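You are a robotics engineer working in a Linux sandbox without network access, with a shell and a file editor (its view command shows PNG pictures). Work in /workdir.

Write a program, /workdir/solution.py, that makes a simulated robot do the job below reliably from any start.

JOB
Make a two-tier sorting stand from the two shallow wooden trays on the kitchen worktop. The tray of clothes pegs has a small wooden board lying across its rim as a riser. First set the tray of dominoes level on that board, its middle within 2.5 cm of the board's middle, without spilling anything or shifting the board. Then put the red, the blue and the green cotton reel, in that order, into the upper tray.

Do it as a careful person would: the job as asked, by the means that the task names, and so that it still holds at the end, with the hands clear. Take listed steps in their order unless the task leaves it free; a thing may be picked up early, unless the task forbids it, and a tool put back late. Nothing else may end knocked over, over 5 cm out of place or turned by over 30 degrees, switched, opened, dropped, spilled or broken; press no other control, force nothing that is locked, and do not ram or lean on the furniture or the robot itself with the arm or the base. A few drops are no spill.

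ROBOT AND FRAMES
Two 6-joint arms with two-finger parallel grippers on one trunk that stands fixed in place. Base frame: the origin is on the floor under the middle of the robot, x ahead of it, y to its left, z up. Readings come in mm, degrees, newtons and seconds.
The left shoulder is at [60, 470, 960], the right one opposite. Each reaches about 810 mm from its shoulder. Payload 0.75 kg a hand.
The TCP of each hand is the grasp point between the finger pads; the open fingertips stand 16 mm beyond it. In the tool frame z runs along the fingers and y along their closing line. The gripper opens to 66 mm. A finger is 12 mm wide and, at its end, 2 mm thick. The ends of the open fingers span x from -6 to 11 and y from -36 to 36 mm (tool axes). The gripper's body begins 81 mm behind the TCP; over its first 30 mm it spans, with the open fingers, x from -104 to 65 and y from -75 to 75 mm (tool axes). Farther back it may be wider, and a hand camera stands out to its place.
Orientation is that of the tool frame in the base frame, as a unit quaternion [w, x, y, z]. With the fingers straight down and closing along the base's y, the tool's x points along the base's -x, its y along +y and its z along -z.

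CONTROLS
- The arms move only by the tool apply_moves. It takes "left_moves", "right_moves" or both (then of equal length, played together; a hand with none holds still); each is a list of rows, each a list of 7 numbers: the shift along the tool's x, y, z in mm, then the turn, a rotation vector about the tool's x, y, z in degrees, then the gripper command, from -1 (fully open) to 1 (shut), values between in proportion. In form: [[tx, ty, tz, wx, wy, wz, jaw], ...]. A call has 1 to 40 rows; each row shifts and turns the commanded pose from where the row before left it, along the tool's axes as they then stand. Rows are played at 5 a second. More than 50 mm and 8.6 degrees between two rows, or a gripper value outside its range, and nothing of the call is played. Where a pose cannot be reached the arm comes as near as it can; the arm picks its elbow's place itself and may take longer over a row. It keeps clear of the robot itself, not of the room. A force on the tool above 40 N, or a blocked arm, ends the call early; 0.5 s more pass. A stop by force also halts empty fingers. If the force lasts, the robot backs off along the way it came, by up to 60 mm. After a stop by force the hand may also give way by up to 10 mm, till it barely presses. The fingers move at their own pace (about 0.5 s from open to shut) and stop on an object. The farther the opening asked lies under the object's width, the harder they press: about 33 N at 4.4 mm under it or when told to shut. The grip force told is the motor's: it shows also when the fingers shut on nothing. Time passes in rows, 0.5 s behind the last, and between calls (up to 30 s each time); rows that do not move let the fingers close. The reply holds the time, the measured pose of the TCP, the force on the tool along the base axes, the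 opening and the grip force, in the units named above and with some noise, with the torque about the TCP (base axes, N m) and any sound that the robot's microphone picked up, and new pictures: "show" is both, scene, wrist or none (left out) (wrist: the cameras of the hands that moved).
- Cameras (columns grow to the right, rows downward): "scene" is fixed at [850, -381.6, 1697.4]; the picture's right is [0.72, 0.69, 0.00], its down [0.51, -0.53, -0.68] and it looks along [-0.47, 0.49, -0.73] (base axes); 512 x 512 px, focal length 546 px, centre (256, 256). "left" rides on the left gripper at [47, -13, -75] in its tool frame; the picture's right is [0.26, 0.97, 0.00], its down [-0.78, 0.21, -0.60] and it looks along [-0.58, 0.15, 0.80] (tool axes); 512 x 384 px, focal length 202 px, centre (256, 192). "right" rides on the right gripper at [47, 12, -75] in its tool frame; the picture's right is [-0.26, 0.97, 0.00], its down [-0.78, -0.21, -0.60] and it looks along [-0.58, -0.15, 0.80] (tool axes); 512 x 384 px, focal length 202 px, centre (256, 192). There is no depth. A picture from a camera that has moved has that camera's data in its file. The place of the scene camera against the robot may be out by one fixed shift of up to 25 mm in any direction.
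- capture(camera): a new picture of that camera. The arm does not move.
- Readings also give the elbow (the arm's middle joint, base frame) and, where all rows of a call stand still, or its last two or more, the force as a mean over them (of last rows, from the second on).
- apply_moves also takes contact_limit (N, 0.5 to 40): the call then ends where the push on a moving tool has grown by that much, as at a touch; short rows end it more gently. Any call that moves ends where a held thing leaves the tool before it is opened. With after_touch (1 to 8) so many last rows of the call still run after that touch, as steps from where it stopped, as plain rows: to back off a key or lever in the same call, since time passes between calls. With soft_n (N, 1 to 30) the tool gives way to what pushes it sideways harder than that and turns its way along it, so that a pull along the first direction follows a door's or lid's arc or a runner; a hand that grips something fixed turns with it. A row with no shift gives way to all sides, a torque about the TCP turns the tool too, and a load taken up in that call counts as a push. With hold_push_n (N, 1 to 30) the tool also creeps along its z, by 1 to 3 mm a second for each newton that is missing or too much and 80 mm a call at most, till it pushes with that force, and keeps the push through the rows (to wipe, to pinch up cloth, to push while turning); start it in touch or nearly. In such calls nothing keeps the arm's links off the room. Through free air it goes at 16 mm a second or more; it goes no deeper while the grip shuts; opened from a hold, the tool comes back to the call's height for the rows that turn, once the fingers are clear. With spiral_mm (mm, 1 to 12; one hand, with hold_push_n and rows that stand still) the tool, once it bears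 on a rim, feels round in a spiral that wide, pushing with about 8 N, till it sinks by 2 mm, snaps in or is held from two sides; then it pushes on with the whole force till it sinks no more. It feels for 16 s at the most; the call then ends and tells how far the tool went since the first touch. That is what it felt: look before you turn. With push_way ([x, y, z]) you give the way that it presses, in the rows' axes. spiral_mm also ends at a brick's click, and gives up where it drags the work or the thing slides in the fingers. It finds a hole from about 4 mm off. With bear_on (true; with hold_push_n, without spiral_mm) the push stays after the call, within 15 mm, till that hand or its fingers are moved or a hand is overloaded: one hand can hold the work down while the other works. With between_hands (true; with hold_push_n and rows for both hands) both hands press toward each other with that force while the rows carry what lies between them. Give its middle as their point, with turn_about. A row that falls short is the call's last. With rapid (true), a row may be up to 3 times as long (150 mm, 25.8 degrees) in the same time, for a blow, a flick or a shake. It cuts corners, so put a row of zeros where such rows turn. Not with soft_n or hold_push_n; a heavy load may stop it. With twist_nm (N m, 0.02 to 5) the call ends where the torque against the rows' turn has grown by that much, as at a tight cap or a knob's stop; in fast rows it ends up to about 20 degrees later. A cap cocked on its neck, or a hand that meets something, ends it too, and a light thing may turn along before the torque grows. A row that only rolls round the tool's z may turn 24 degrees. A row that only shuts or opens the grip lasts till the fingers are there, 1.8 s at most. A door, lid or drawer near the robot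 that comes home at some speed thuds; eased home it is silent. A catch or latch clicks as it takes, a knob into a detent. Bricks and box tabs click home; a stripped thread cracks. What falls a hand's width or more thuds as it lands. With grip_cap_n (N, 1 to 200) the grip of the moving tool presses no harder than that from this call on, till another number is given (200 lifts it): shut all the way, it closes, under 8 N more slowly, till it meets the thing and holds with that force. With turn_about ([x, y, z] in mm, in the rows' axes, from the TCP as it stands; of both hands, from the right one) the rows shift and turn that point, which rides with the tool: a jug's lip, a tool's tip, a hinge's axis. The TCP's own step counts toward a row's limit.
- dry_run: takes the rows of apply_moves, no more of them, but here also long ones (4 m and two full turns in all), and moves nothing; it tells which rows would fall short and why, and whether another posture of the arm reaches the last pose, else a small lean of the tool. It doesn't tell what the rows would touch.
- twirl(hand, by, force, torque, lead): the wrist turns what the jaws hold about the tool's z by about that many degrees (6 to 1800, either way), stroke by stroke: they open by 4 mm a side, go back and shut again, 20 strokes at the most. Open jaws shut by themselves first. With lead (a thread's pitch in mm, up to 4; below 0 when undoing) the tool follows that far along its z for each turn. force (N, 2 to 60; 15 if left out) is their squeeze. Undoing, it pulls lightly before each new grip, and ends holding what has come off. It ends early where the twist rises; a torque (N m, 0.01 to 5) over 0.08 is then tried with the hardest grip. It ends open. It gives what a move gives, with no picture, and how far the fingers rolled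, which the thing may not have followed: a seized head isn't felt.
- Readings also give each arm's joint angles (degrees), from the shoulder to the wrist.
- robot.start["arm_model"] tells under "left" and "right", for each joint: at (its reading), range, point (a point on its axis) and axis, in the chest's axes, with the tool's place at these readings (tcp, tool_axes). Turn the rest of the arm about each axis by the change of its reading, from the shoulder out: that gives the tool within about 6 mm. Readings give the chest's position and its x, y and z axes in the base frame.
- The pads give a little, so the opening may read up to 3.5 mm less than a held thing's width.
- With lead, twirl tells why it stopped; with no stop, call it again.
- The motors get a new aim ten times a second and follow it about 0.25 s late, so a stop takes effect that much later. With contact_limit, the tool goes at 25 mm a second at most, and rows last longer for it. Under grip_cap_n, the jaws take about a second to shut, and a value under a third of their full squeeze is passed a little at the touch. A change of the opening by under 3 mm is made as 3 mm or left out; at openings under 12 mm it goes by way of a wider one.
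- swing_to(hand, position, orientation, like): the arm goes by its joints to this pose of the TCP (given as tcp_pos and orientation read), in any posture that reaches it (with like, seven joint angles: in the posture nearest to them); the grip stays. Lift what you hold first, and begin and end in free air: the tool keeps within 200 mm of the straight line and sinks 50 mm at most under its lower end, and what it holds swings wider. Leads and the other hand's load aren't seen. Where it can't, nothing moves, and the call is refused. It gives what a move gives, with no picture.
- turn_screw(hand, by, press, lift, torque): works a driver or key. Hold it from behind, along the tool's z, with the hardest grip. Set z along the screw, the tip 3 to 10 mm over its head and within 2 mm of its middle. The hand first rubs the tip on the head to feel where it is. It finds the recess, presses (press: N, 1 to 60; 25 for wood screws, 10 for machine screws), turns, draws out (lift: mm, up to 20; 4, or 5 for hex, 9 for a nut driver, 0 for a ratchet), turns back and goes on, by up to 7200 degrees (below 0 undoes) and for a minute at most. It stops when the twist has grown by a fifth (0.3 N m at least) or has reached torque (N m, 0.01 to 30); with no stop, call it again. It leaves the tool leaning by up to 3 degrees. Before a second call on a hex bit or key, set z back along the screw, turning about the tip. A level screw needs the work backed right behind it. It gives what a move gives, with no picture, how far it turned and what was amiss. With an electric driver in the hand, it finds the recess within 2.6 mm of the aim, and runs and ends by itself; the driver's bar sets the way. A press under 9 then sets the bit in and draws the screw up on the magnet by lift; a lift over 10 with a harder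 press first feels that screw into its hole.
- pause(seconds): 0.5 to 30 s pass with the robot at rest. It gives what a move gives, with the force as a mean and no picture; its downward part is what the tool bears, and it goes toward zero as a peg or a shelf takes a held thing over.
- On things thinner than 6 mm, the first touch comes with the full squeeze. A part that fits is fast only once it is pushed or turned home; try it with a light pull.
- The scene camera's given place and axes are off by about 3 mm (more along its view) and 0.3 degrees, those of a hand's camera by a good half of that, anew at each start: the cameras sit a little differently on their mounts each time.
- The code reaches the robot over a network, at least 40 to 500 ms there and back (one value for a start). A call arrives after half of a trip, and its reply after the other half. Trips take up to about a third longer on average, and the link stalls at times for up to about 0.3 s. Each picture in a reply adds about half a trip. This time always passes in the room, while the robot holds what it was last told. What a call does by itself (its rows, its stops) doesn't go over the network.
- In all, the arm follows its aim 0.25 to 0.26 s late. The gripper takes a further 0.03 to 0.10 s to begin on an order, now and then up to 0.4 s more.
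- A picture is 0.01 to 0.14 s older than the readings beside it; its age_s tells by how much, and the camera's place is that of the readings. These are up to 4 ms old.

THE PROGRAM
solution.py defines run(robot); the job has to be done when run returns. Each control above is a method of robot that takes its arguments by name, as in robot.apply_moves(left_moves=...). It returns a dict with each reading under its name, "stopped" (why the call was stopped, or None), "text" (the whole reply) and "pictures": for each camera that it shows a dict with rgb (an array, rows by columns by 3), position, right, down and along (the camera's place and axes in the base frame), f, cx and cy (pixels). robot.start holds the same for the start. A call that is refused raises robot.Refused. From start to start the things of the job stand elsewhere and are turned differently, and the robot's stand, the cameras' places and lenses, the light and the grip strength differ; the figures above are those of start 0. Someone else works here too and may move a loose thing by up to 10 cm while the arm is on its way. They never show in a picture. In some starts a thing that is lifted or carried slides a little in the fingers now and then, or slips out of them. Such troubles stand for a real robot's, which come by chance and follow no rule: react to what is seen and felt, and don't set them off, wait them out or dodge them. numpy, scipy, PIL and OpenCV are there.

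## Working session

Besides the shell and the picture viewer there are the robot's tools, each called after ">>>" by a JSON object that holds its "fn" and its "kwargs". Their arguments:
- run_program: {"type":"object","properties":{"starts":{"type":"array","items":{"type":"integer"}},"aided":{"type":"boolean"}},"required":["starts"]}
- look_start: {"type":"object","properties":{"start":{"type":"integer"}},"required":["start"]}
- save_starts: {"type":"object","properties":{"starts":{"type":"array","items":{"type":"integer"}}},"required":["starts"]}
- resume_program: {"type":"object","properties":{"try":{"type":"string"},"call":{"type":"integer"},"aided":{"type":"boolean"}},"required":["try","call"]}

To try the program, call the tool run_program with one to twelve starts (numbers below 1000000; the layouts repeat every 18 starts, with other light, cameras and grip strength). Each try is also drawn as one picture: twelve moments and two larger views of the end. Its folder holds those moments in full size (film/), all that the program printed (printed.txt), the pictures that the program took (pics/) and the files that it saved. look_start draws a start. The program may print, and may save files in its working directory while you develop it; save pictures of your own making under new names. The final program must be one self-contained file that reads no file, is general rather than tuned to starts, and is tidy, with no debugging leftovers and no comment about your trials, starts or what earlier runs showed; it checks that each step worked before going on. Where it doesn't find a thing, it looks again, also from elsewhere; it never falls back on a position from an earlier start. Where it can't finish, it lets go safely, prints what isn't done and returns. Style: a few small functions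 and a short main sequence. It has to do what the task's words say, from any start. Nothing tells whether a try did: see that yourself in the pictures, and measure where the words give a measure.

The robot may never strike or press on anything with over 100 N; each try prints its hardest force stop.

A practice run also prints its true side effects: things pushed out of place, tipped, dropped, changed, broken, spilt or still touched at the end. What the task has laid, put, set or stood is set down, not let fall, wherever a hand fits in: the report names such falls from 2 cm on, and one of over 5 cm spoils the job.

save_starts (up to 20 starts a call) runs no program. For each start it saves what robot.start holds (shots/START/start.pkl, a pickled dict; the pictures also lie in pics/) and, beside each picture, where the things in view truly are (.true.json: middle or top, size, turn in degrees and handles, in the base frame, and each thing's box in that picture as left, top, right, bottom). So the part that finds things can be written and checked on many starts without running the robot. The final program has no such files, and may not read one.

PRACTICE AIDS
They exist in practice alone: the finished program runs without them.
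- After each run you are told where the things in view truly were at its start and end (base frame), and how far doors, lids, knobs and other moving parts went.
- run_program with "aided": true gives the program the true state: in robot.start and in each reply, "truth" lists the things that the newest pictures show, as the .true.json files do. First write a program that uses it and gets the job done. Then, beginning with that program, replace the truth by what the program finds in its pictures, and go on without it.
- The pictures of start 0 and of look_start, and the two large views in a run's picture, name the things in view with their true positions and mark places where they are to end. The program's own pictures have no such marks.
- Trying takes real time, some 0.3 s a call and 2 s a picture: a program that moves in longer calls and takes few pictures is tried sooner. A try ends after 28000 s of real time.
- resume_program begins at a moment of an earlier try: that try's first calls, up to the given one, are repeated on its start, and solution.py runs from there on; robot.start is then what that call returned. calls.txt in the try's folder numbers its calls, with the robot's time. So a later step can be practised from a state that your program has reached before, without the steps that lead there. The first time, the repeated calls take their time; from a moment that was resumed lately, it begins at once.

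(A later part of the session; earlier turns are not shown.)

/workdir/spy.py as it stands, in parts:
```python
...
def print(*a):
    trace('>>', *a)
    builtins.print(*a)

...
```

>>> {"fn": "run_program", "kwargs": {"starts": [2036,2037,2038,2039,2040,2041,2042,2043,2044,2045,2046,2047]}}

```text
start 2036: the program ran to its end; ended at 164 s after 113 calls; force stops 0; side effects: none; picture: runs/038_start2036/film.png
truly, at the start (base frame, mm): domino box middle [351.0, 332.0, 935.0], turned -90.0 degrees; bare bread board middle [370.0, -30.0, 973.0], turned -90.0 degrees; cotton reel middle [354.0, -253.0, 924.0], turned 77.0 degrees; cotton reel middle [436.0, -293.0, 924.0], turned 167.0 degrees; cotton reel middle [365.0, -175.0, 924.0], turned -49.0 degrees; clothes peg middle [264.0, -73.0, 916.0], turned -86.0 degrees; clothes peg middle [290.0, -75.0, 916.0], turned -86.0 degrees; clothes peg middle [319.0, -75.0, 916.0], turned -94.0 degrees; clothes peg middle [264.0, 12.0, 916.0], turned -95.0 degrees; clothes peg middle [292.0, 12.0, 916.0], turned -85.0 degrees; clothes peg middle [319.0, 13.0, 916.0], turned -96.0 degrees; peg box middle [370.0, -30.0, 935.0], turned -90.0 degrees; 0-4 domino middle [260.0, 277.0, 914.0], turned -90.0 degrees; 1-4 domino middle [294.0, 276.0, 914.0], turned -90.0 degrees; 2-5 domino middle [330.0, 275.0, 914.0], turned -90.0 degrees; clothes peg middle [430.0, -71.0, 916.0], turned -94.0 degrees
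truly, at the end (base frame, mm): domino box middle [370.0, -28.0, 1011.0], turned -91.0 degrees; bare bread board middle [370.0, -30.0, 973.0], turned -90.0 degrees; cotton reel middle [385.0, 14.0, 1013.0], turned 90.0 degrees; cotton reel middle [413.0, -53.0, 1013.0], turned -168.0 degrees; cotton reel middle [313.0, 30.0, 1013.0], turned -19.0 degrees; mug middle [571.0, -423.0, 948.0], turned -170.0 degrees; water jug middle [586.0, 404.0, 985.0], turned -10.0 degrees; enamel bowl middle [635.0, -660.0, 945.0], turned 180.0 degrees
truly, parts that move: kitchen scale tare button slides from 0 (shut) to 2 (open) mm: -0 at the start, -0 to -0 on the way, -0 at the end; Cumin drawer slides from 0 (shut) to 101 (open) mm: 0 at the start, 0 to 0 on the way, 0 at the end; Pepper drawer slides from 0 (shut) to 101 (open) mm: 0 at the start, 0 to 0 on the way, 0 at the end; Cloves drawer slides from 0 (shut) to 101 (open) mm: 0 at the start, 0 to 0 on the way, 0 at the end; Paprika drawer slides from 0 (shut) to 101 (open) mm: 0 at the start, 0 to 0 on the way, 0 at the end
Done.

start 2037: the program ran to its end; ended at 234 s after 150 calls; force stops 0; side effects: none; picture: runs/038_start2037/film.png
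truly, at the start (base frame, mm): domino box middle [356.0, 290.0, 935.0], turned -90.0 degrees; bare bread board middle [370.0, -30.0, 973.0], turned -90.0 degrees; cotton reel middle [421.0, -305.0, 924.0], turned 73.0 degrees; cotton reel middle [408.0, -217.0, 924.0], turned 57.0 degrees; cotton reel middle [340.0, -236.0, 924.0], turned 65.0 degrees; clothes peg middle [264.0, -73.0, 916.0], turned -86.0 degrees; clothes peg middle [290.0, -75.0, 916.0], turned -86.0 degrees; clothes peg middle [319.0, -75.0, 916.0], turned -94.0 degrees; peg box middle [370.0, -30.0, 935.0], turned -90.0 degrees; 0-6 domino middle [301.0, 346.0, 914.0], turned -90.0 degrees; 1-6 domino middle [335.0, 346.0, 914.0], turned -90.0 degrees; 0-0 domino middle [265.0, 345.0, 914.0], turned -90.0 degrees; clothes peg middle [264.0, 12.0, 916.0], turned -95.0 degrees; clothes peg middle [292.0, 12.0, 916.0], turned -85.0 degrees; clothes peg middle [403.0, -70.0, 916.0], turned -93.0 degrees; 3-3 domino middle [371.0, 345.0, 914.0], turned -90.0 degrees
truly, at the end (base frame, mm): domino box middle [370.0, -28.0, 1011.0], turned -91.0 degrees; bare bread board middle [370.0, -30.0, 973.0], turned -90.0 degrees; cotton reel middle [387.0, 16.0, 1013.0], turned 86.0 degrees; cotton reel middle [417.0, -38.0, 1013.0], turned 75.0 degrees; cotton reel middle [347.0, -18.0, 1013.0], turned 83.0 degrees; batter jug middle [578.0, 672.0, 965.0], turned 20.0 degrees; mug middle [571.0, -423.0, 948.0], turned -170.0 degrees; water jug middle [586.0, 404.0, 985.0], turned -10.0 degrees; enamel bowl middle [635.0, -660.0, 945.0], turned 180.0 degrees
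truly, parts that move: kitchen scale tare button slides from 0 (shut) to 2 (open) mm: -0 at the start, -0 to -0 on the way, -0 at the end
Done.

start 2038: the program ran to its end; ended at 146 s after 107 calls; force stops 0; side effects: none; picture: runs/038_start2038/film.png
truly, at the start (base frame, mm): domino box middle [359.0, 340.0, 935.0], turned -90.0 degrees; bare bread board middle [370.0, -30.0, 973.0], turned -90.0 degrees; cotton reel middle [501.0, -182.0, 924.0], turned -32.0 degrees; cotton reel middle [328.0, -357.0, 924.0], turned 62.0 degrees; cotton reel middle [336.0, -197.0, 924.0], turned -94.0 degrees; clothes peg middle [264.0, -73.0, 916.0], turned -86.0 degrees; clothes peg middle [264.0, 12.0, 916.0], turned -95.0 degrees; clothes peg middle [290.0, -75.0, 916.0], turned -86.0 degrees; clothes peg middle [292.0, 12.0, 916.0], turned -85.0 degrees; clothes peg middle [319.0, 13.0, 916.0], turned -96.0 degrees; clothes peg middle [319.0, -75.0, 916.0], turned -94.0 degrees; peg box middle [370.0, -30.0, 935.0], turned -90.0 degrees; clothes peg middle [434.0, 13.0, 916.0], turned -92.0 degrees; 0-4 domino middle [268.0, 285.0, 914.0], turned -90.0 degrees; 1-4 domino middle [302.0, 284.0, 914.0], turned -90.0 degrees; clothes peg middle [430.0, -72.0, 916.0], turned -94.0 degrees
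truly, at the end (base frame, mm): domino box middle [369.0, -30.0, 1011.0], turned -91.0 degrees; bare bread board middle [370.0, -30.0, 973.0], turned -90.0 degrees; cotton reel middle [390.0, 21.0, 1013.0], turned -63.0 degrees; cotton reel middle [418.0, -33.0, 1013.0], turned 88.0 degrees; cotton reel middle [349.0, -24.0, 1013.0], turned -79.0 degrees; batter jug middle [578.0, 672.0, 965.0], turned 20.0 degrees; mug middle [571.0, -424.0, 948.0], turned -170.0 degrees; water jug middle [587.0, 404.0, 985.0], turned -10.0 degrees; enamel bowl middle [635.0, -660.0, 945.0], turned 180.0 degrees
truly, parts that move: kitchen scale tare button slides from 0 (shut) to 2 (open) mm: -0 at the start, -0 to -0 on the way, -0 at the end
Done.

start 2039: the program ran to its end; ended at 179 s after 112 calls; force stops 0; side effects: none; picture: runs/038_start2039/film.png
truly, at the start (base frame, mm): domino box middle [336.0, 312.0, 935.0], turned -90.0 degrees; bare bread board middle [370.0, -80.0, 973.0], turned -90.0 degrees; cotton reel middle [388.0, -351.0, 924.0], turned -166.0 degrees; cotton reel middle [462.0, -220.0, 924.0], turned -25.0 degrees; cotton reel middle [400.0, -268.0, 924.0], turned -72.0 degrees; clothes peg middle [290.0, -125.0, 916.0], turned -86.0 degrees; clothes peg middle [319.0, -125.0, 916.0], turned -94.0 degrees; clothes peg middle [264.0, -123.0, 916.0], turned -86.0 degrees; peg box middle [370.0, -80.0, 935.0], turned -90.0 degrees; clothes peg middle [292.0, -38.0, 916.0], turned -85.0 degrees; clothes peg middle [264.0, -38.0, 916.0], turned -95.0 degrees; clothes peg middle [319.0, -37.0, 916.0], turned -96.0 degrees; clothes peg middle [430.0, -122.0, 916.0], turned -94.0 degrees; 1-4 domino middle [279.0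, 256.0, 914.0], turned -90.0 degrees; 2-5 domino middle [315.0, 255.0, 914.0], turned -90.0 degrees; clothes peg middle [462.0, -121.0, 916.0], turned -88.0 degrees
truly, at the end (base frame, mm): domino box middle [369.0, -78.0, 1011.0], turned -91.0 degrees; bare bread board middle [370.0, -80.0, 973.0], turned -90.0 degrees; cotton reel middle [417.0, -25.0, 1013.0], turned -127.0 degrees; cotton reel middle [350.0, -24.0, 1013.0], turned -41.0 degrees; cotton reel middle [414.0, -84.0, 1013.0], turned -57.0 degrees; batter jug middle [578.0, 622.0, 965.0], turned 20.0 degrees; mug middle [571.0, -474.0, 948.0], turned -170.0 degrees; teaspoon middle [560.0, -350.0, 909.0], turned -170.0 degrees; water jug middle [587.0, 354.0, 985.0], turned -10.0 degrees
truly, parts that move: kitchen scale tare button slides from 0 (shut) to 2 (open) mm: -0 at the start, -0 to -0 on the way, -0 at the end
Done.

start 2040: the program ran to its end; ended at 172 s after 125 calls; force stops 0; side effects: none; picture: runs/038_start2040/film.png
truly, at the start (base frame, mm): domino box middle [358.0, 264.0, 935.0], turned -90.0 degrees; bare bread board middle [370.0, 20.0, 973.0], turned -90.0 degrees; cotton reel middle [453.0, -271.0, 924.0], turned -175.0 degrees; cotton reel middle [491.0, -119.0, 924.0], turned -29.0 degrees; cotton reel middle [260.0, -185.0, 924.0], turned -29.0 degrees; clothes peg middle [264.0, 62.0, 916.0], turned -95.0 degrees; clothes peg middle [292.0, 62.0, 916.0], turned -85.0 degrees; clothes peg middle [319.0, 63.0, 916.0], turned -96.0 degrees; peg box middle [370.0, 20.0, 935.0], turned -90.0 degrees; 0-4 domino middle [267.0, 209.0, 914.0], turned -90.0 degrees; 1-4 domino middle [301.0, 208.0, 914.0], turned -90.0 degrees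; clothes peg middle [264.0, -23.0, 916.0], turned -86.0 degrees; clothes peg middle [290.0, -25.0, 916.0], turned -86.0 degrees; 2-5 domino middle [337.0, 207.0, 914.0], turned -90.0 degrees; clothes peg middle [319.0, -25.0, 916.0], turned -94.0 degrees; 4-4 domino middle [373.0, 208.0, 914.0], turned -90.0 degrees
truly, at the end (base frame, mm): domino box middle [369.0, 21.0, 1011.0], turned -92.0 degrees; bare bread board middle [370.0, 20.0, 973.0], turned -90.0 degrees; cotton reel middle [347.0, 34.0, 1013.0], turned -141.0 degrees; cotton reel middle [417.0, 0.0, 1013.0], turned -50.0 degrees; cotton reel middle [344.0, -20.0, 1013.0], turned -7.0 degrees; water jug middle [586.0, 454.0, 985.0], turned -10.0 degrees; batter jug middle [578.0, 722.0, 965.0], turned 20.0 degrees; enamel bowl middle [635.0, -610.0, 945.0], turned 180.0 degrees; mug middle [571.0, -373.0, 948.0], turned -170.0 degrees
truly, parts that move: kitchen scale tare button slides from 0 (shut) to 2 (open) mm: -0 at the start, -0 to -0 on the way, -0 at the end; Cumin drawer slides from 0 (shut) to 101 (open) mm: 0 at the start, 0 to 0 on the way, 0 at the end
Done.

start 2041: the program ran to its end; ended at 159 s after 119 calls; force stops 0; side effects: none; picture: runs/038_start2041/film.png
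truly, at the start (base frame, mm): domino box middle [349.0, 184.0, 935.0], turned -90.0 degrees; bare bread board middle [370.0, -30.0, 973.0], turned -90.0 degrees; cotton reel middle [409.0, -175.0, 924.0], turned 168.0 degrees; cotton reel middle [332.0, -273.0, 924.0], turned 76.0 degrees; cotton reel middle [463.0, -193.0, 924.0], turned 107.0 degrees; clothes peg middle [292.0, 12.0, 916.0], turned -85.0 degrees; clothes peg middle [264.0, 12.0, 916.0], turned -95.0 degrees; 1-4 domino middle [292.0, 128.0, 914.0], turned -90.0 degrees; 0-4 domino middle [258.0, 129.0, 914.0], turned -90.0 degrees; clothes peg middle [319.0, 13.0, 916.0], turned -96.0 degrees; 2-5 domino middle [328.0, 127.0, 914.0], turned -90.0 degrees; 4-4 domino middle [364.0, 128.0, 914.0], turned -90.0 degrees; 1-2 domino middle [294.0, 184.0, 914.0], turned -90.0 degrees; peg box middle [370.0, -30.0, 935.0], turned -90.0 degrees; 0-2 domino middle [258.0, 185.0, 914.0], turned -90.0 degrees; 2-3 domino middle [329.0, 183.0, 914.0], turned -90.0 degrees
truly, at the end (base frame, mm): domino box middle [370.0, -29.0, 1011.0], turned -91.0 degrees; bare bread board middle [370.0, -30.0, 973.0], turned -90.0 degrees; cotton reel middle [415.0, 11.0, 1013.0], turned 176.0 degrees; cotton reel middle [352.0, 27.0, 1013.0], turned 98.0 degrees; cotton reel middle [389.0, -30.0, 1013.0], turned 106.0 degrees; mug middle [571.0, -423.0, 948.0], turned -170.0 degrees; water jug middle [586.0, 404.0, 985.0], turned -10.0 degrees; enamel bowl middle [635.0, -660.0, 945.0], turned 180.0 degrees
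truly, parts that move: kitchen scale tare button slides from 0 (shut) to 2 (open) mm: -0 at the start, -0 to -0 on the way, -0 at the end
Done.

start 2042: the program ran to its end; ended at 170 s after 130 calls; force stops 0; side effects: none; picture: runs/038_start2042/film.png
truly, at the start (base frame, mm): domino box middle [345.0, 393.0, 935.0], turned -90.0 degrees; bare bread board middle [370.0, 20.0, 973.0], turned -90.0 degrees; cotton reel middle [444.0, -171.0, 924.0], turned -65.0 degrees; cotton reel middle [398.0, -299.0, 924.0], turned -129.0 degrees; cotton reel middle [499.0, -158.0, 924.0], turned -140.0 degrees; clothes peg middle [264.0, -23.0, 916.0], turned -86.0 degrees; clothes peg middle [290.0, -25.0, 916.0], turned -86.0 degrees; clothes peg middle [264.0, 62.0, 916.0], turned -95.0 degrees; clothes peg middle [292.0, 62.0, 916.0], turned -85.0 degrees; clothes peg middle [319.0, -25.0, 916.0], turned -94.0 degrees; clothes peg middle [319.0, 63.0, 916.0], turned -96.0 degrees; peg box middle [370.0, 20.0, 935.0], turned -90.0 degrees; clothes peg middle [430.0, -22.0, 916.0], turned -94.0 degrees; clothes peg middle [434.0, 63.0, 916.0], turned -92.0 degrees; 0-4 domino middle [254.0, 338.0, 914.0], turned -90.0 degrees; clothes peg middle [462.0, -21.0, 916.0], turned -88.0 degrees
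truly, at the end (base frame, mm): domino box middle [372.0, 18.0, 1011.0], turned -91.0 degrees; bare bread board middle [370.0, 20.0, 973.0], turned -90.0 degrees; cotton reel middle [355.0, 30.0, 1013.0], turned -50.0 degrees; cotton reel middle [389.0, -21.0, 1013.0], turned -76.0 degrees; cotton reel middle [312.0, -19.0, 1013.0], turned -85.0 degrees; water jug middle [587.0, 454.0, 985.0], turned -10.0 degrees; batter jug middle [578.0, 722.0, 965.0], turned 20.0 degrees; enamel bowl middle [635.0, -610.0, 945.0], turned 180.0 degrees; mug middle [571.0, -374.0, 948.0], turned -170.0 degrees
truly, parts that move: kitchen scale tare button slides from 0 (shut) to 2 (open) mm: -0 at the start, -0 to -0 on the way, -0 at the end; Cumin drawer slides from 0 (shut) to 101 (open) mm: 0 at the start, 0 to 0 on the way, 0 at the end; Pepper drawer slides from 0 (shut) to 101 (open) mm: 0 at the start, 0 to 0 on the way, 0 at the end
Done.

start 2043: the program ran to its end; ended at 179 s after 124 calls; force stops 0; side effects: none; picture: runs/038_start2043/film.png
truly, at the start (base frame, mm): domino box middle [399.0, 206.0, 935.0], turned -90.0 degrees; bare bread board middle [370.0, -30.0, 973.0], turned -90.0 degrees; cotton reel middle [416.0, -179.0, 924.0], turned 162.0 degrees; cotton reel middle [454.0, -273.0, 924.0], turned -127.0 degrees; cotton reel middle [365.0, -200.0, 924.0], turned -20.0 degrees; clothes peg middle [292.0, 12.0, 916.0], turned -85.0 degrees; clothes peg middle [264.0, 12.0, 916.0], turned -95.0 degrees; clothes peg middle [319.0, 13.0, 916.0], turned -96.0 degrees; 0-4 domino middle [308.0, 151.0, 914.0], turned -90.0 degrees; 1-4 domino middle [342.0, 150.0, 914.0], turned -90.0 degrees; clothes peg middle [319.0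, -75.0, 916.0], turned -94.0 degrees; clothes peg middle [290.0, -75.0, 916.0], turned -86.0 degrees; peg box middle [370.0, -30.0, 935.0], turned -90.0 degrees; 2-5 domino middle [378.0, 149.0, 914.0], turned -90.0 degrees; clothes peg middle [264.0, -73.0, 916.0], turned -86.0 degrees; 0-2 domino middle [308.0, 207.0, 914.0], turned -90.0 degrees
truly, at the end (base frame, mm): domino box middle [369.0, -28.0, 1011.0], turned -91.0 degrees; bare bread board middle [370.0, -30.0, 973.0], turned -90.0 degrees; cotton reel middle [381.0, -24.0, 1013.0], turned 158.0 degrees; cotton reel middle [316.0, 23.0, 1013.0], turned -94.0 degrees; cotton reel middle [418.0, 20.0, 1013.0], turned -10.0 degrees; batter jug middle [578.0, 672.0, 965.0], turned 20.0 degrees; water jug middle [586.0, 404.0, 985.0], turned -10.0 degrees; enamel bowl middle [635.0, -660.0, 945.0], turned 180.0 degrees
truly, parts that move: kitchen scale tare button slides from 0 (shut) to 2 (open) mm: -0 at the start, -0 to -0 on the way, -0 at the end
Done.

start 2044: the program ran to its end; ended at 159 s after 111 calls; force stops 0; side effects: none; picture: runs/038_start2044/film.png
truly, at the start (base frame, mm): domino box middle [334.0, 373.0, 935.0], turned -90.0 degrees; bare bread board middle [370.0, -30.0, 973.0], turned -90.0 degrees; cotton reel middle [443.0, -241.0, 924.0], turned 125.0 degrees; cotton reel middle [400.0, -366.0, 924.0], turned -106.0 degrees; cotton reel middle [288.0, -311.0, 924.0], turned 132.0 degrees; 1-6 domino middle [313.0, 429.0, 914.0], turned -90.0 degrees; 0-6 domino middle [279.0, 429.0, 914.0], turned -90.0 degrees; 3-3 domino middle [349.0, 428.0, 914.0], turned -90.0 degrees; 0-0 domino middle [243.0, 428.0, 914.0], turned -90.0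 degrees; 4-6 domino middle [385.0, 429.0, 914.0], turned -90.0 degrees; 2-3 domino middle [314.0, 372.0, 914.0], turned -90.0 degrees; 1-2 domino middle [279.0, 373.0, 914.0], turned -90.0 degrees; 3-5 domino middle [350.0, 373.0, 914.0], turned -90.0 degrees; 0-2 domino middle [243.0, 374.0, 914.0], turned -90.0 degrees; 5-6 domino middle [386.0, 373.0, 914.0], turned -90.0 degrees; 2-5 domino middle [313.0, 316.0, 914.0], turned -90.0 degrees
truly, at the end (base frame, mm): domino box middle [367.0, -27.0, 1011.0], turned -91.0 degrees; bare bread board middle [370.0, -30.0, 973.0], turned -90.0 degrees; cotton reel middle [388.0, 21.0, 1013.0], turned 153.0 degrees; cotton reel middle [416.0, -49.0, 1013.0], turned -70.0 degrees; cotton reel middle [350.0, -23.0, 1013.0], turned 157.0 degrees; batter jug middle [578.0, 672.0, 965.0], turned 20.0 degrees; mug middle [571.0, -423.0, 948.0], turned -170.0 degrees; water jug middle [586.0, 404.0, 985.0], turned -10.0 degrees; enamel bowl middle [635.0, -660.0, 945.0], turned 180.0 degrees
truly, parts that move: kitchen scale tare button slides from 0 (shut) to 2 (open) mm: -0 at the start, -0 to -0 on the way, -0 at the end
Done.

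start 2045: the program ran to its end; ended at 189 s after 137 calls; force stops 0; side effects: none; picture: runs/038_start2045/film.png
truly, at the start (base frame, mm): domino box middle [511.0, 268.0, 935.0], turned -90.0 degrees; bare bread board middle [420.0, 20.0, 973.0], turned -90.0 degrees; cotton reel middle [417.0, -125.0, 924.0], turned 70.0 degrees; cotton reel middle [452.0, -311.0, 924.0], turned -40.0 degrees; cotton reel middle [430.0, -249.0, 924.0], turned 112.0 degrees; clothes peg middle [314.0, -23.0, 916.0], turned -86.0 degrees; clothes peg middle [340.0, -25.0, 916.0], turned -86.0 degrees; clothes peg middle [369.0, -25.0, 916.0], turned -94.0 degrees; clothes peg middle [314.0, 62.0, 916.0], turned -95.0 degrees; clothes peg middle [342.0, 62.0, 916.0], turned -85.0 degrees; peg box middle [420.0, 20.0, 935.0], turned -90.0 degrees; clothes peg middle [369.0, 63.0, 916.0], turned -96.0 degrees; clothes peg middle [480.0, -22.0, 916.0], turned -94.0 degrees; clothes peg middle [512.0, -21.0, 916.0], turned -88.0 degrees; clothes peg middle [484.0, 63.0, 916.0], turned -92.0 degrees; clothes peg middle [512.0, 62.0, 916.0], turned -85.0 degrees
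truly, at the end (base frame, mm): domino box middle [418.0, 19.0, 1011.0], turned -92.0 degrees; bare bread board middle [420.0, 20.0, 973.0], turned -90.0 degrees; cotton reel middle [399.0, 16.0, 1013.0], turned 63.0 degrees; cotton reel middle [464.0, -20.0, 1013.0], turned 5.0 degrees; cotton reel middle [436.0, 55.0, 1013.0], turned 123.0 degrees; water jug middle [637.0, 454.0, 985.0], turned -10.0 degrees
truly, parts that move: kitchen scale tare button slides from 0 (shut) to 2 (open) mm: -0 at the start, -0 to -0 on the way, -0 at the end
Done.

start 2046: the program ran to its end; ended at 172 s after 128 calls; force stops 0; side effects: none; picture: runs/038_start2046/film.png
truly, at the start (base frame, mm): domino box middle [343.0, 163.0, 935.0], turned -90.0 degrees; bare bread board middle [370.0, -80.0, 973.0], turned -90.0 degrees; cotton reel middle [481.0, -233.0, 924.0], turned -77.0 degrees; cotton reel middle [365.0, -358.0, 924.0], turned 48.0 degrees; cotton reel middle [388.0, -292.0, 924.0], turned -127.0 degrees; clothes peg middle [290.0, -125.0, 916.0], turned -86.0 degrees; clothes peg middle [264.0, -123.0, 916.0], turned -86.0 degrees; peg box middle [370.0, -80.0, 935.0], turned -90.0 degrees; clothes peg middle [292.0, -38.0, 916.0], turned -85.0 degrees; clothes peg middle [319.0, -37.0, 916.0], turned -96.0 degrees; teaspoon middle [560.0, -350.0, 909.0], turned -170.0 degrees; kitchen scale tare button middle [564.0, -285.0, 924.0], slid to -0.0 (shut 0.0, open 2.0); 0-6 domino middle [288.0, 219.0, 914.0], turned -90.0 degrees; 1-6 domino middle [322.0, 219.0, 914.0], turned -90.0 degrees; 0-0 domino middle [252.0, 218.0, 914.0], turned -90.0 degrees; 3-3 domino middle [358.0, 218.0, 914.0], turned -90.0 degrees
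truly, at the end (base frame, mm): domino box middle [373.0, -77.0, 1011.0], turned -89.0 degrees; bare bread board middle [370.0, -80.0, 973.0], turned -90.0 degrees; cotton reel middle [421.0, -25.0, 1013.0], turned -45.0 degrees; cotton reel middle [391.0, -71.0, 1013.0], turned 75.0 degrees; cotton reel middle [343.0, -24.0, 1013.0], turned -98.0 degrees; batter jug middle [578.0, 622.0, 965.0], turned 20.0 degrees; mug middle [571.0, -473.0, 948.0], turned -170.0 degrees; egg middle [549.0, 788.0, 936.0], turned -180.0 degrees; teaspoon middle [560.0, -350.0, 909.0], turned -170.0 degrees; water jug middle [586.0, 354.0, 985.0], turned -10.0 degrees
truly, parts that move: kitchen scale tare button slides from 0 (shut) to 2 (open) mm: -0 at the start, -0 to -0 on the way, -0 at the end; Nutmeg drawer slides from 0 (shut) to 101 (open) mm: 0 at the start, 0 to 0 on the way, 0 at the end
Done.

start 2047: the program ran to its end; ended at 170 s after 112 calls; force stops 0; side effects: none; picture: runs/038_start2047/film.png
truly, at the start (base frame, mm): domino box middle [345.0, 312.0, 935.0], turned -90.0 degrees; bare bread board middle [370.0, -30.0, 973.0], turned -90.0 degrees; cotton reel middle [354.0, -206.0, 924.0], turned -37.0 degrees; cotton reel middle [440.0, -342.0, 924.0], turned 34.0 degrees; cotton reel middle [435.0, -267.0, 924.0], turned -18.0 degrees; clothes peg middle [290.0, -75.0, 916.0], turned -86.0 degrees; clothes peg middle [264.0, -73.0, 916.0], turned -86.0 degrees; 0-6 domino middle [290.0, 368.0, 914.0], turned -90.0 degrees; 1-6 domino middle [325.0, 368.0, 914.0], turned -90.0 degrees; 0-0 domino middle [254.0, 367.0, 914.0], turned -90.0 degrees; 3-3 domino middle [360.0, 367.0, 914.0], turned -90.0 degrees; peg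 box middle [370.0, -30.0, 935.0], turned -90.0 degrees; 4-6 domino middle [396.0, 368.0, 914.0], turned -90.0 degrees; clothes peg middle [430.0, -72.0, 916.0], turned -94.0 degrees; 1-2 domino middle [290.0, 312.0, 914.0], turned -90.0 degrees; 2-3 domino middle [325.0, 311.0, 914.0], turned -90.0 degrees
truly, at the end (base frame, mm): domino box middle [369.0, -30.0, 1011.0], turned -92.0 degrees; bare bread board middle [370.0, -30.0, 973.0], turned -90.0 degrees; cotton reel middle [385.0, 17.0, 1013.0], turned -20.0 degrees; cotton reel middle [416.0, -43.0, 1013.0], turned 68.0 degrees; cotton reel middle [349.0, -21.0, 1013.0], turned -7.0 degrees; batter jug middle [578.0, 672.0, 965.0], turned 20.0 degrees; mug middle [571.0, -424.0, 948.0], turned -170.0 degrees; water jug middle [587.0, 404.0, 985.0], turned -10.0 degrees; enamel bowl middle [635.0, -660.0, 945.0], turned 180.0 degrees
truly, parts that move: kitchen scale tare button slides from 0 (shut) to 2 (open) mm: -0 at the start, -0 to -0 on the way, -0 at the end
Done.
```

```bash
cd /workdir && for d in runs/038_*; do echo $d $(cat $d/printed.txt | tr '\n' '|' | cut -c1-200); done; ls runs/038_start2036/pics | head -8; cat $(ls runs/038_start2036/pics/*scene.json | head -1); python3 -c "
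from PIL import Image
print(Image.open('runs/038_start2036/film/00_0s.png').size)"
```

```text
runs/038_start2036 Done.|
runs/038_start2037 Done.|
runs/038_start2038 Done.|
runs/038_start2039 Done.|
runs/038_start2040 Done.|
runs/038_start2041 Done.|
runs/038_start2042 Done.|
runs/038_start2043 Done.|
runs/038_start2044 Done.|
runs/038_start2045 Done.|
runs/038_start2046 Done.|
runs/038_start2047 Done.|
000_left.json
000_left.png
000_right.json
000_right.png
000_scene.json
000_scene.png
004_scene.json
004_scene.png
{"position": [854.9, 156.8, 1754.3], "right": [-0.1793, 0.9838, 0.0], "down": [0.7697, 0.1403, -0.6228], "along": [-0.6127, -0.1117, -0.7824], "f": 510.3, "cx": 256.0, "cy": 256.0, "age_s": 0.115}(640, 400)
```

```bash
cd /workdir && cat > order.py <<'E'
import glob,json,sys,importlib.util
import numpy as np
from PIL import Image,ImageDraw
base={8:(370,20),9:(370,-30),10:(370,-30),11:(420,20),12:(370,-80),13:(370,-30),14:(370,-30),15:(420,20),16:(370,-30),17:(370,20),0:(520,20),1:(370,20),2:(370,-30),3:(370,-30),4:(370,-30),5:(370,-80),6:(370,20),7:(370,-30)}
ends={2024:(370,20),2025:(370,-30),2026:(370,-30),2027:(420,20),2028:(370,-80),2029:(370,-30),2030:(370,-30),2031:(420,20),2032:(370,-30),2033:(370,20),2034:(520,20),2035:(370,20),2036:(370,-30),2037:(370,-30),2038:(370,-30),2039:(370,-80),2040:(370,20),2041:(370,-30)}
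for run in sys.argv[1:]:
    ds=sorted(glob.glob(f'runs/{run}_start*'))
    S=240
    im=Image.new('RGB',(S*6,S*((len(ds)+1)//2)))
    for k,d in enumerate(ds):
        n=int(d.split('start')[1]); b=ends[2024+(n-2024)%18]
        fs=sorted(glob.glob(d+'/pics/*_scene.png'))[-3:]
        for j,f in enumerate(fs):
            c=json.load(open(f[:-3]+'json'))
            p=np.array([b[0],b[1],1010.])-c['position']
            z=p@c['along']; u=c['cx']+c['f']*(p@c['right'])/z; v=c['cy']+c['f']*(p@c['down'])/z
            r=c['f']*100/z
            t=Image.open(f).crop((int(u-r),int(v-r),int(u+r),int(v+r))).resize((S,S),Image.LANCZOS)
            ImageDraw.Draw(t).text((3,3),f'{n} #{j+1}',fill=(255,255,0))
            im.paste(t,((k%2*3+j)*S,k//2*S))
    im.save(f'dbg/order_{run}.png')
E
python3 order.py 037 038
```

```text
(no output)
```

View /workdir/dbg/order_037.png

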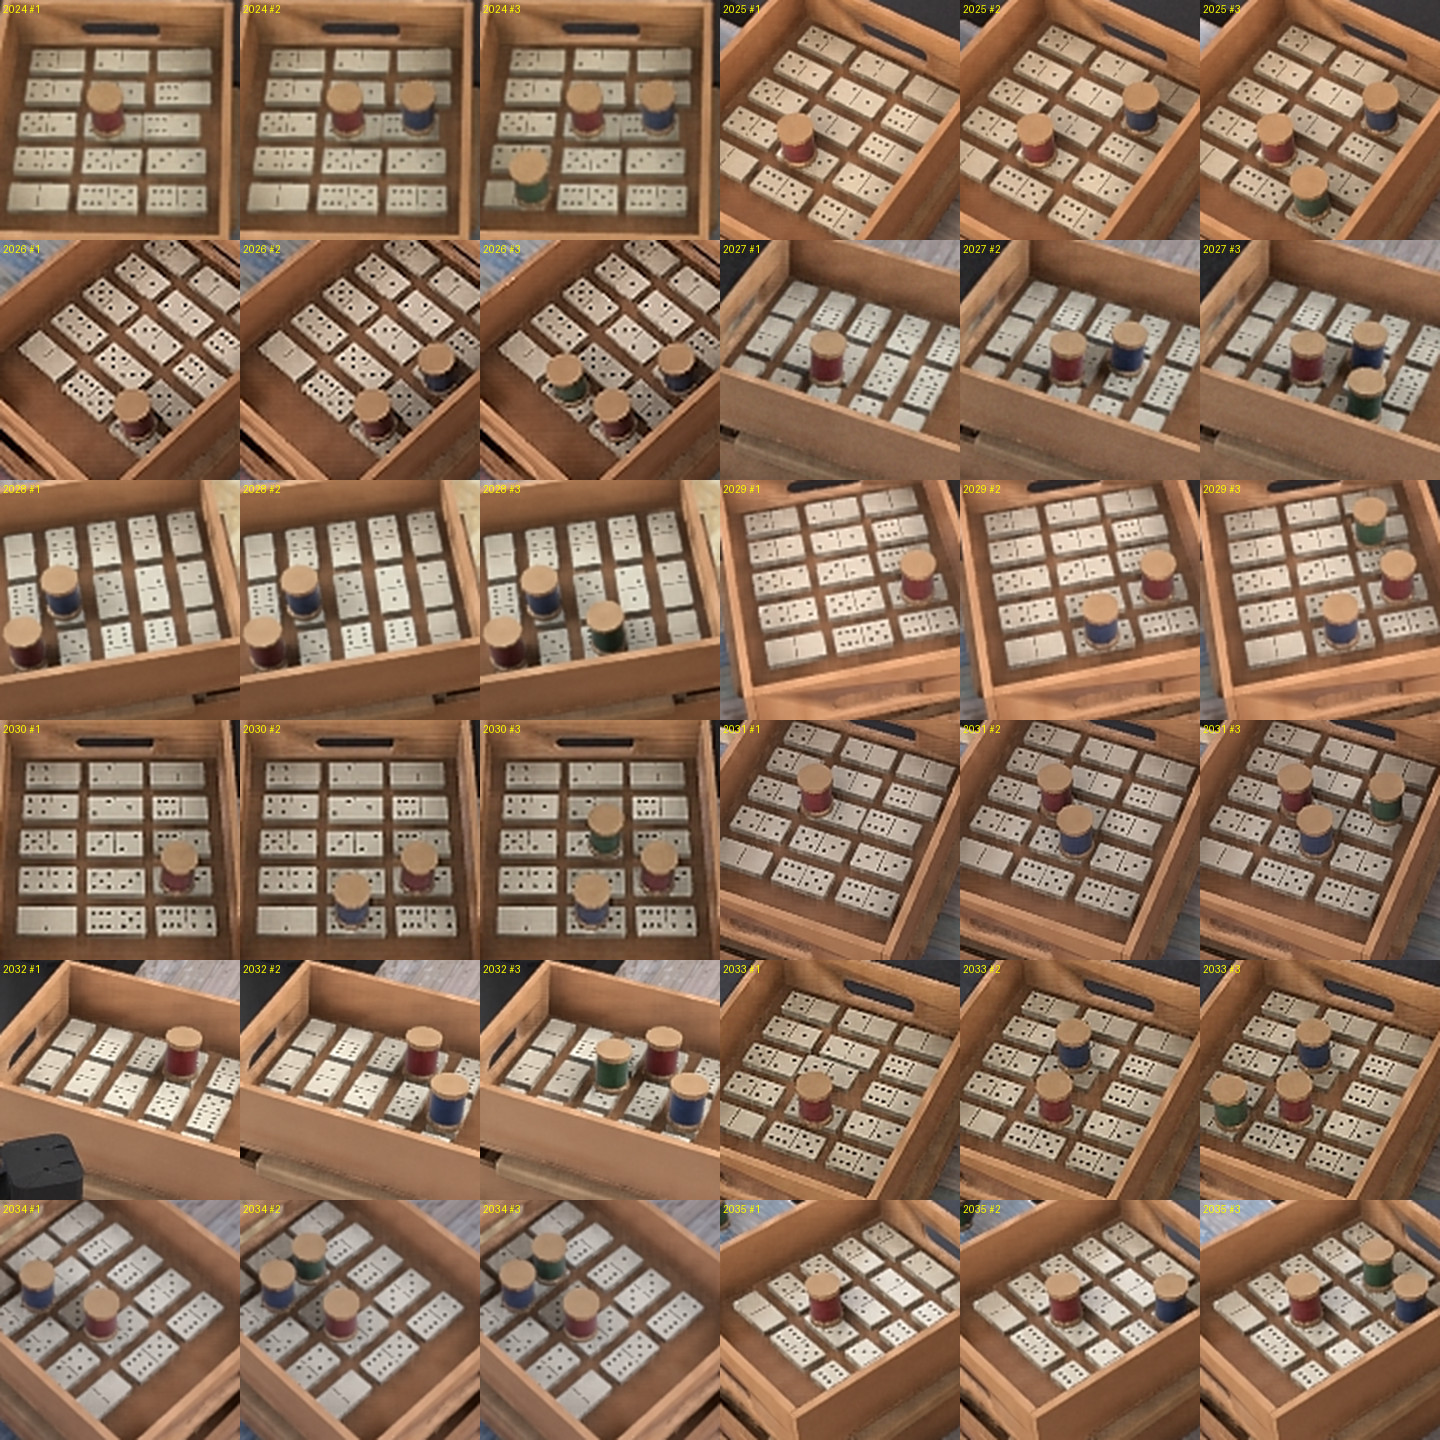

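View /workdir/dbg/order_038.png

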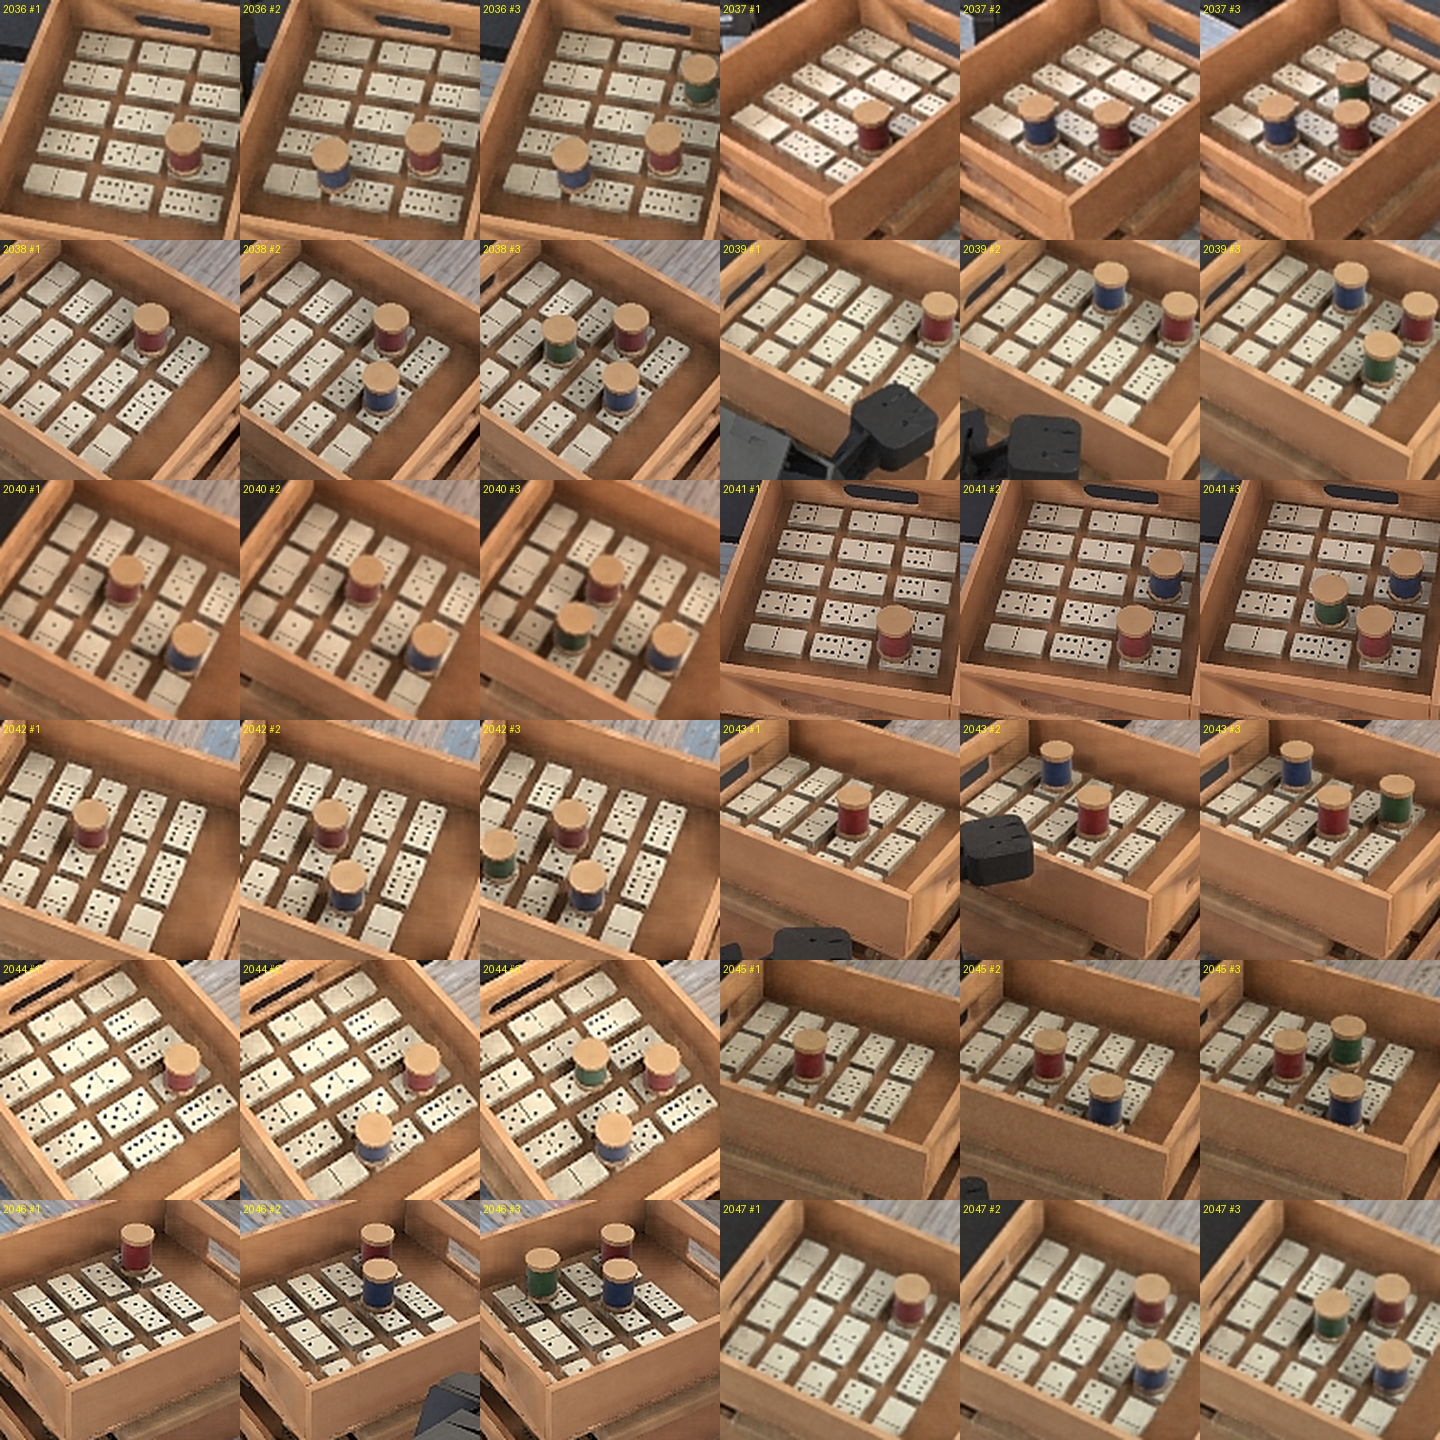

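```bash
cd /workdir && python3 - <<'E'
import glob,json
import numpy as np
from PIL import Image,ImageDraw
S=220
im=Image.new('RGB',(S*6,S*3))
for k,(d,b) in enumerate([('runs/037_start2028',(370,-80)),('runs/037_start2034',(520,20)),('runs/038_start2040',(370,20))]):
    for j,f in enumerate(sorted(glob.glob(d+'/pics/*_scene.png'))[-6:]):
        c=json.load(open(f[:-3]+'json'))
        p=np.array([b[0],b[1],1010.])-c['position']
        z=p@c['along']; u=c['cx']+c['f']*(p@c['right'])/z; v=c['cy']+c['f']*(p@c['down'])/z
        r=c['f']*120/z
        t=Image.open(f).crop((int(u-r),int(v-r),int(u+r),int(v+r))).resize((S,S),Image.LANCZOS)
        ImageDraw.Draw(t).text((3,3),d[-4:]+' '+f.split('/')[-1][:3],fill=(255,255,0))
        im.paste(t,(j*S,k*S))
im.save('dbg/order_rest.png')
E
cat runs/037_start2024/calls.txt | awk '{printf "%s:%s:%s  ", $1,$2,substr($4,1,3)} END {print ""}'; diff solution.py runs/038_start2047/solution.py && echo same; grep -n "open(\|truth\|trace\|import " solution.py
```

```text
1:2.2:swi  2:4.7:swi  3:4.8:cap  4:18.3:app  5:18.4:cap  6:18.5:cap  7:20.1:app  8:21.7:app  9:21.8:cap  10:25.1:app  11:25.1:cap  12:26.8:app  13:27.8:app  14:28.9:app  15:30.3:app  16:30.4:cap  17:30.6:cap  18:32.8:app  19:33.0:cap  20:35.2:app  21:35.3:cap  22:36.1:cap  23:38.5:app  24:38.6:cap  25:39.5:cap  26:46.5:app  27:46.6:cap  28:47.3:cap  29:48.7:app  30:48.7:cap  31:49.4:cap  32:51.0:app  33:52.2:app  34:53.2:app  35:54.8:app  36:55.7:app  37:57.1:app  38:58.9:app  39:59.9:app  40:62.3:swi  41:62.4:cap  42:62.8:cap  43:67.5:app  44:67.6:cap  45:69.7:app  46:71.1:app  47:71.2:cap  48:73.2:app  49:74.2:app  50:74.3:cap  51:76.6:app  52:78.0:app  53:78.0:cap  54:80.6:app  55:82.6:app  56:83.6:app  57:84.6:app  58:85.6:app  59:85.7:cap  60:87.5:app  61:89.0:app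  62:90.2:app  63:91.2:app  64:92.2:app  65:93.8:app  66:95.5:app  67:95.6:cap  68:96.9:app  69:97.9:app  70:100.7:app  71:102.0:app  72:103.0:app  73:103.1:cap  74:105.1:app  75:105.2:cap  76:107.3:app  77:108.7:app  78:108.8:cap  79:111.3:app  80:114.3:app  81:115.4:app  82:116.2:app  83:117.0:app  84:117.0:cap  85:118.5:app  86:120.7:app  87:121.8:app  88:123.2:app  89:125.0:app  90:126.0:app  91:126.1:cap  92:128.7:app  93:130.3:app  94:131.2:app  95:131.3:cap  96:132.9:app  97:133.9:app  98:134.0:cap  99:135.9:app  100:137.3:app  101:137.4:cap  102:139.8:app  103:142.8:app  104:143.8:app  105:143.9:cap  106:145.7:app  107:147.0:app  108:148.0:app  109:149.0:app  110:150.0:app  111:151.4:app  112:153.1:app  113:154.1:app  114:154.2:cap  115:155.3:app  116:157.4:swi  117:157.5:cap  
same
6:import itertools
8:import cv2
9:import numpy as np
10:from scipy.optimize import minimize
11:from scipy.spatial.transform import Rotation
```

View /workdir/dbg/order_rest.png

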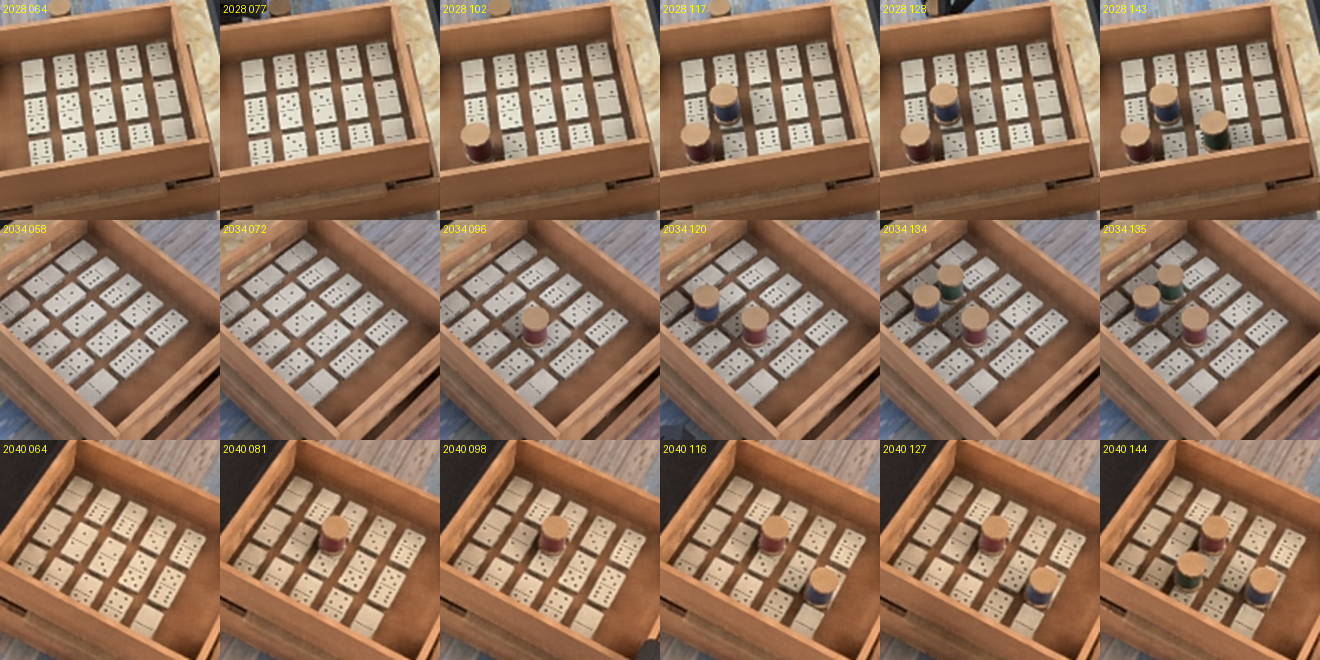

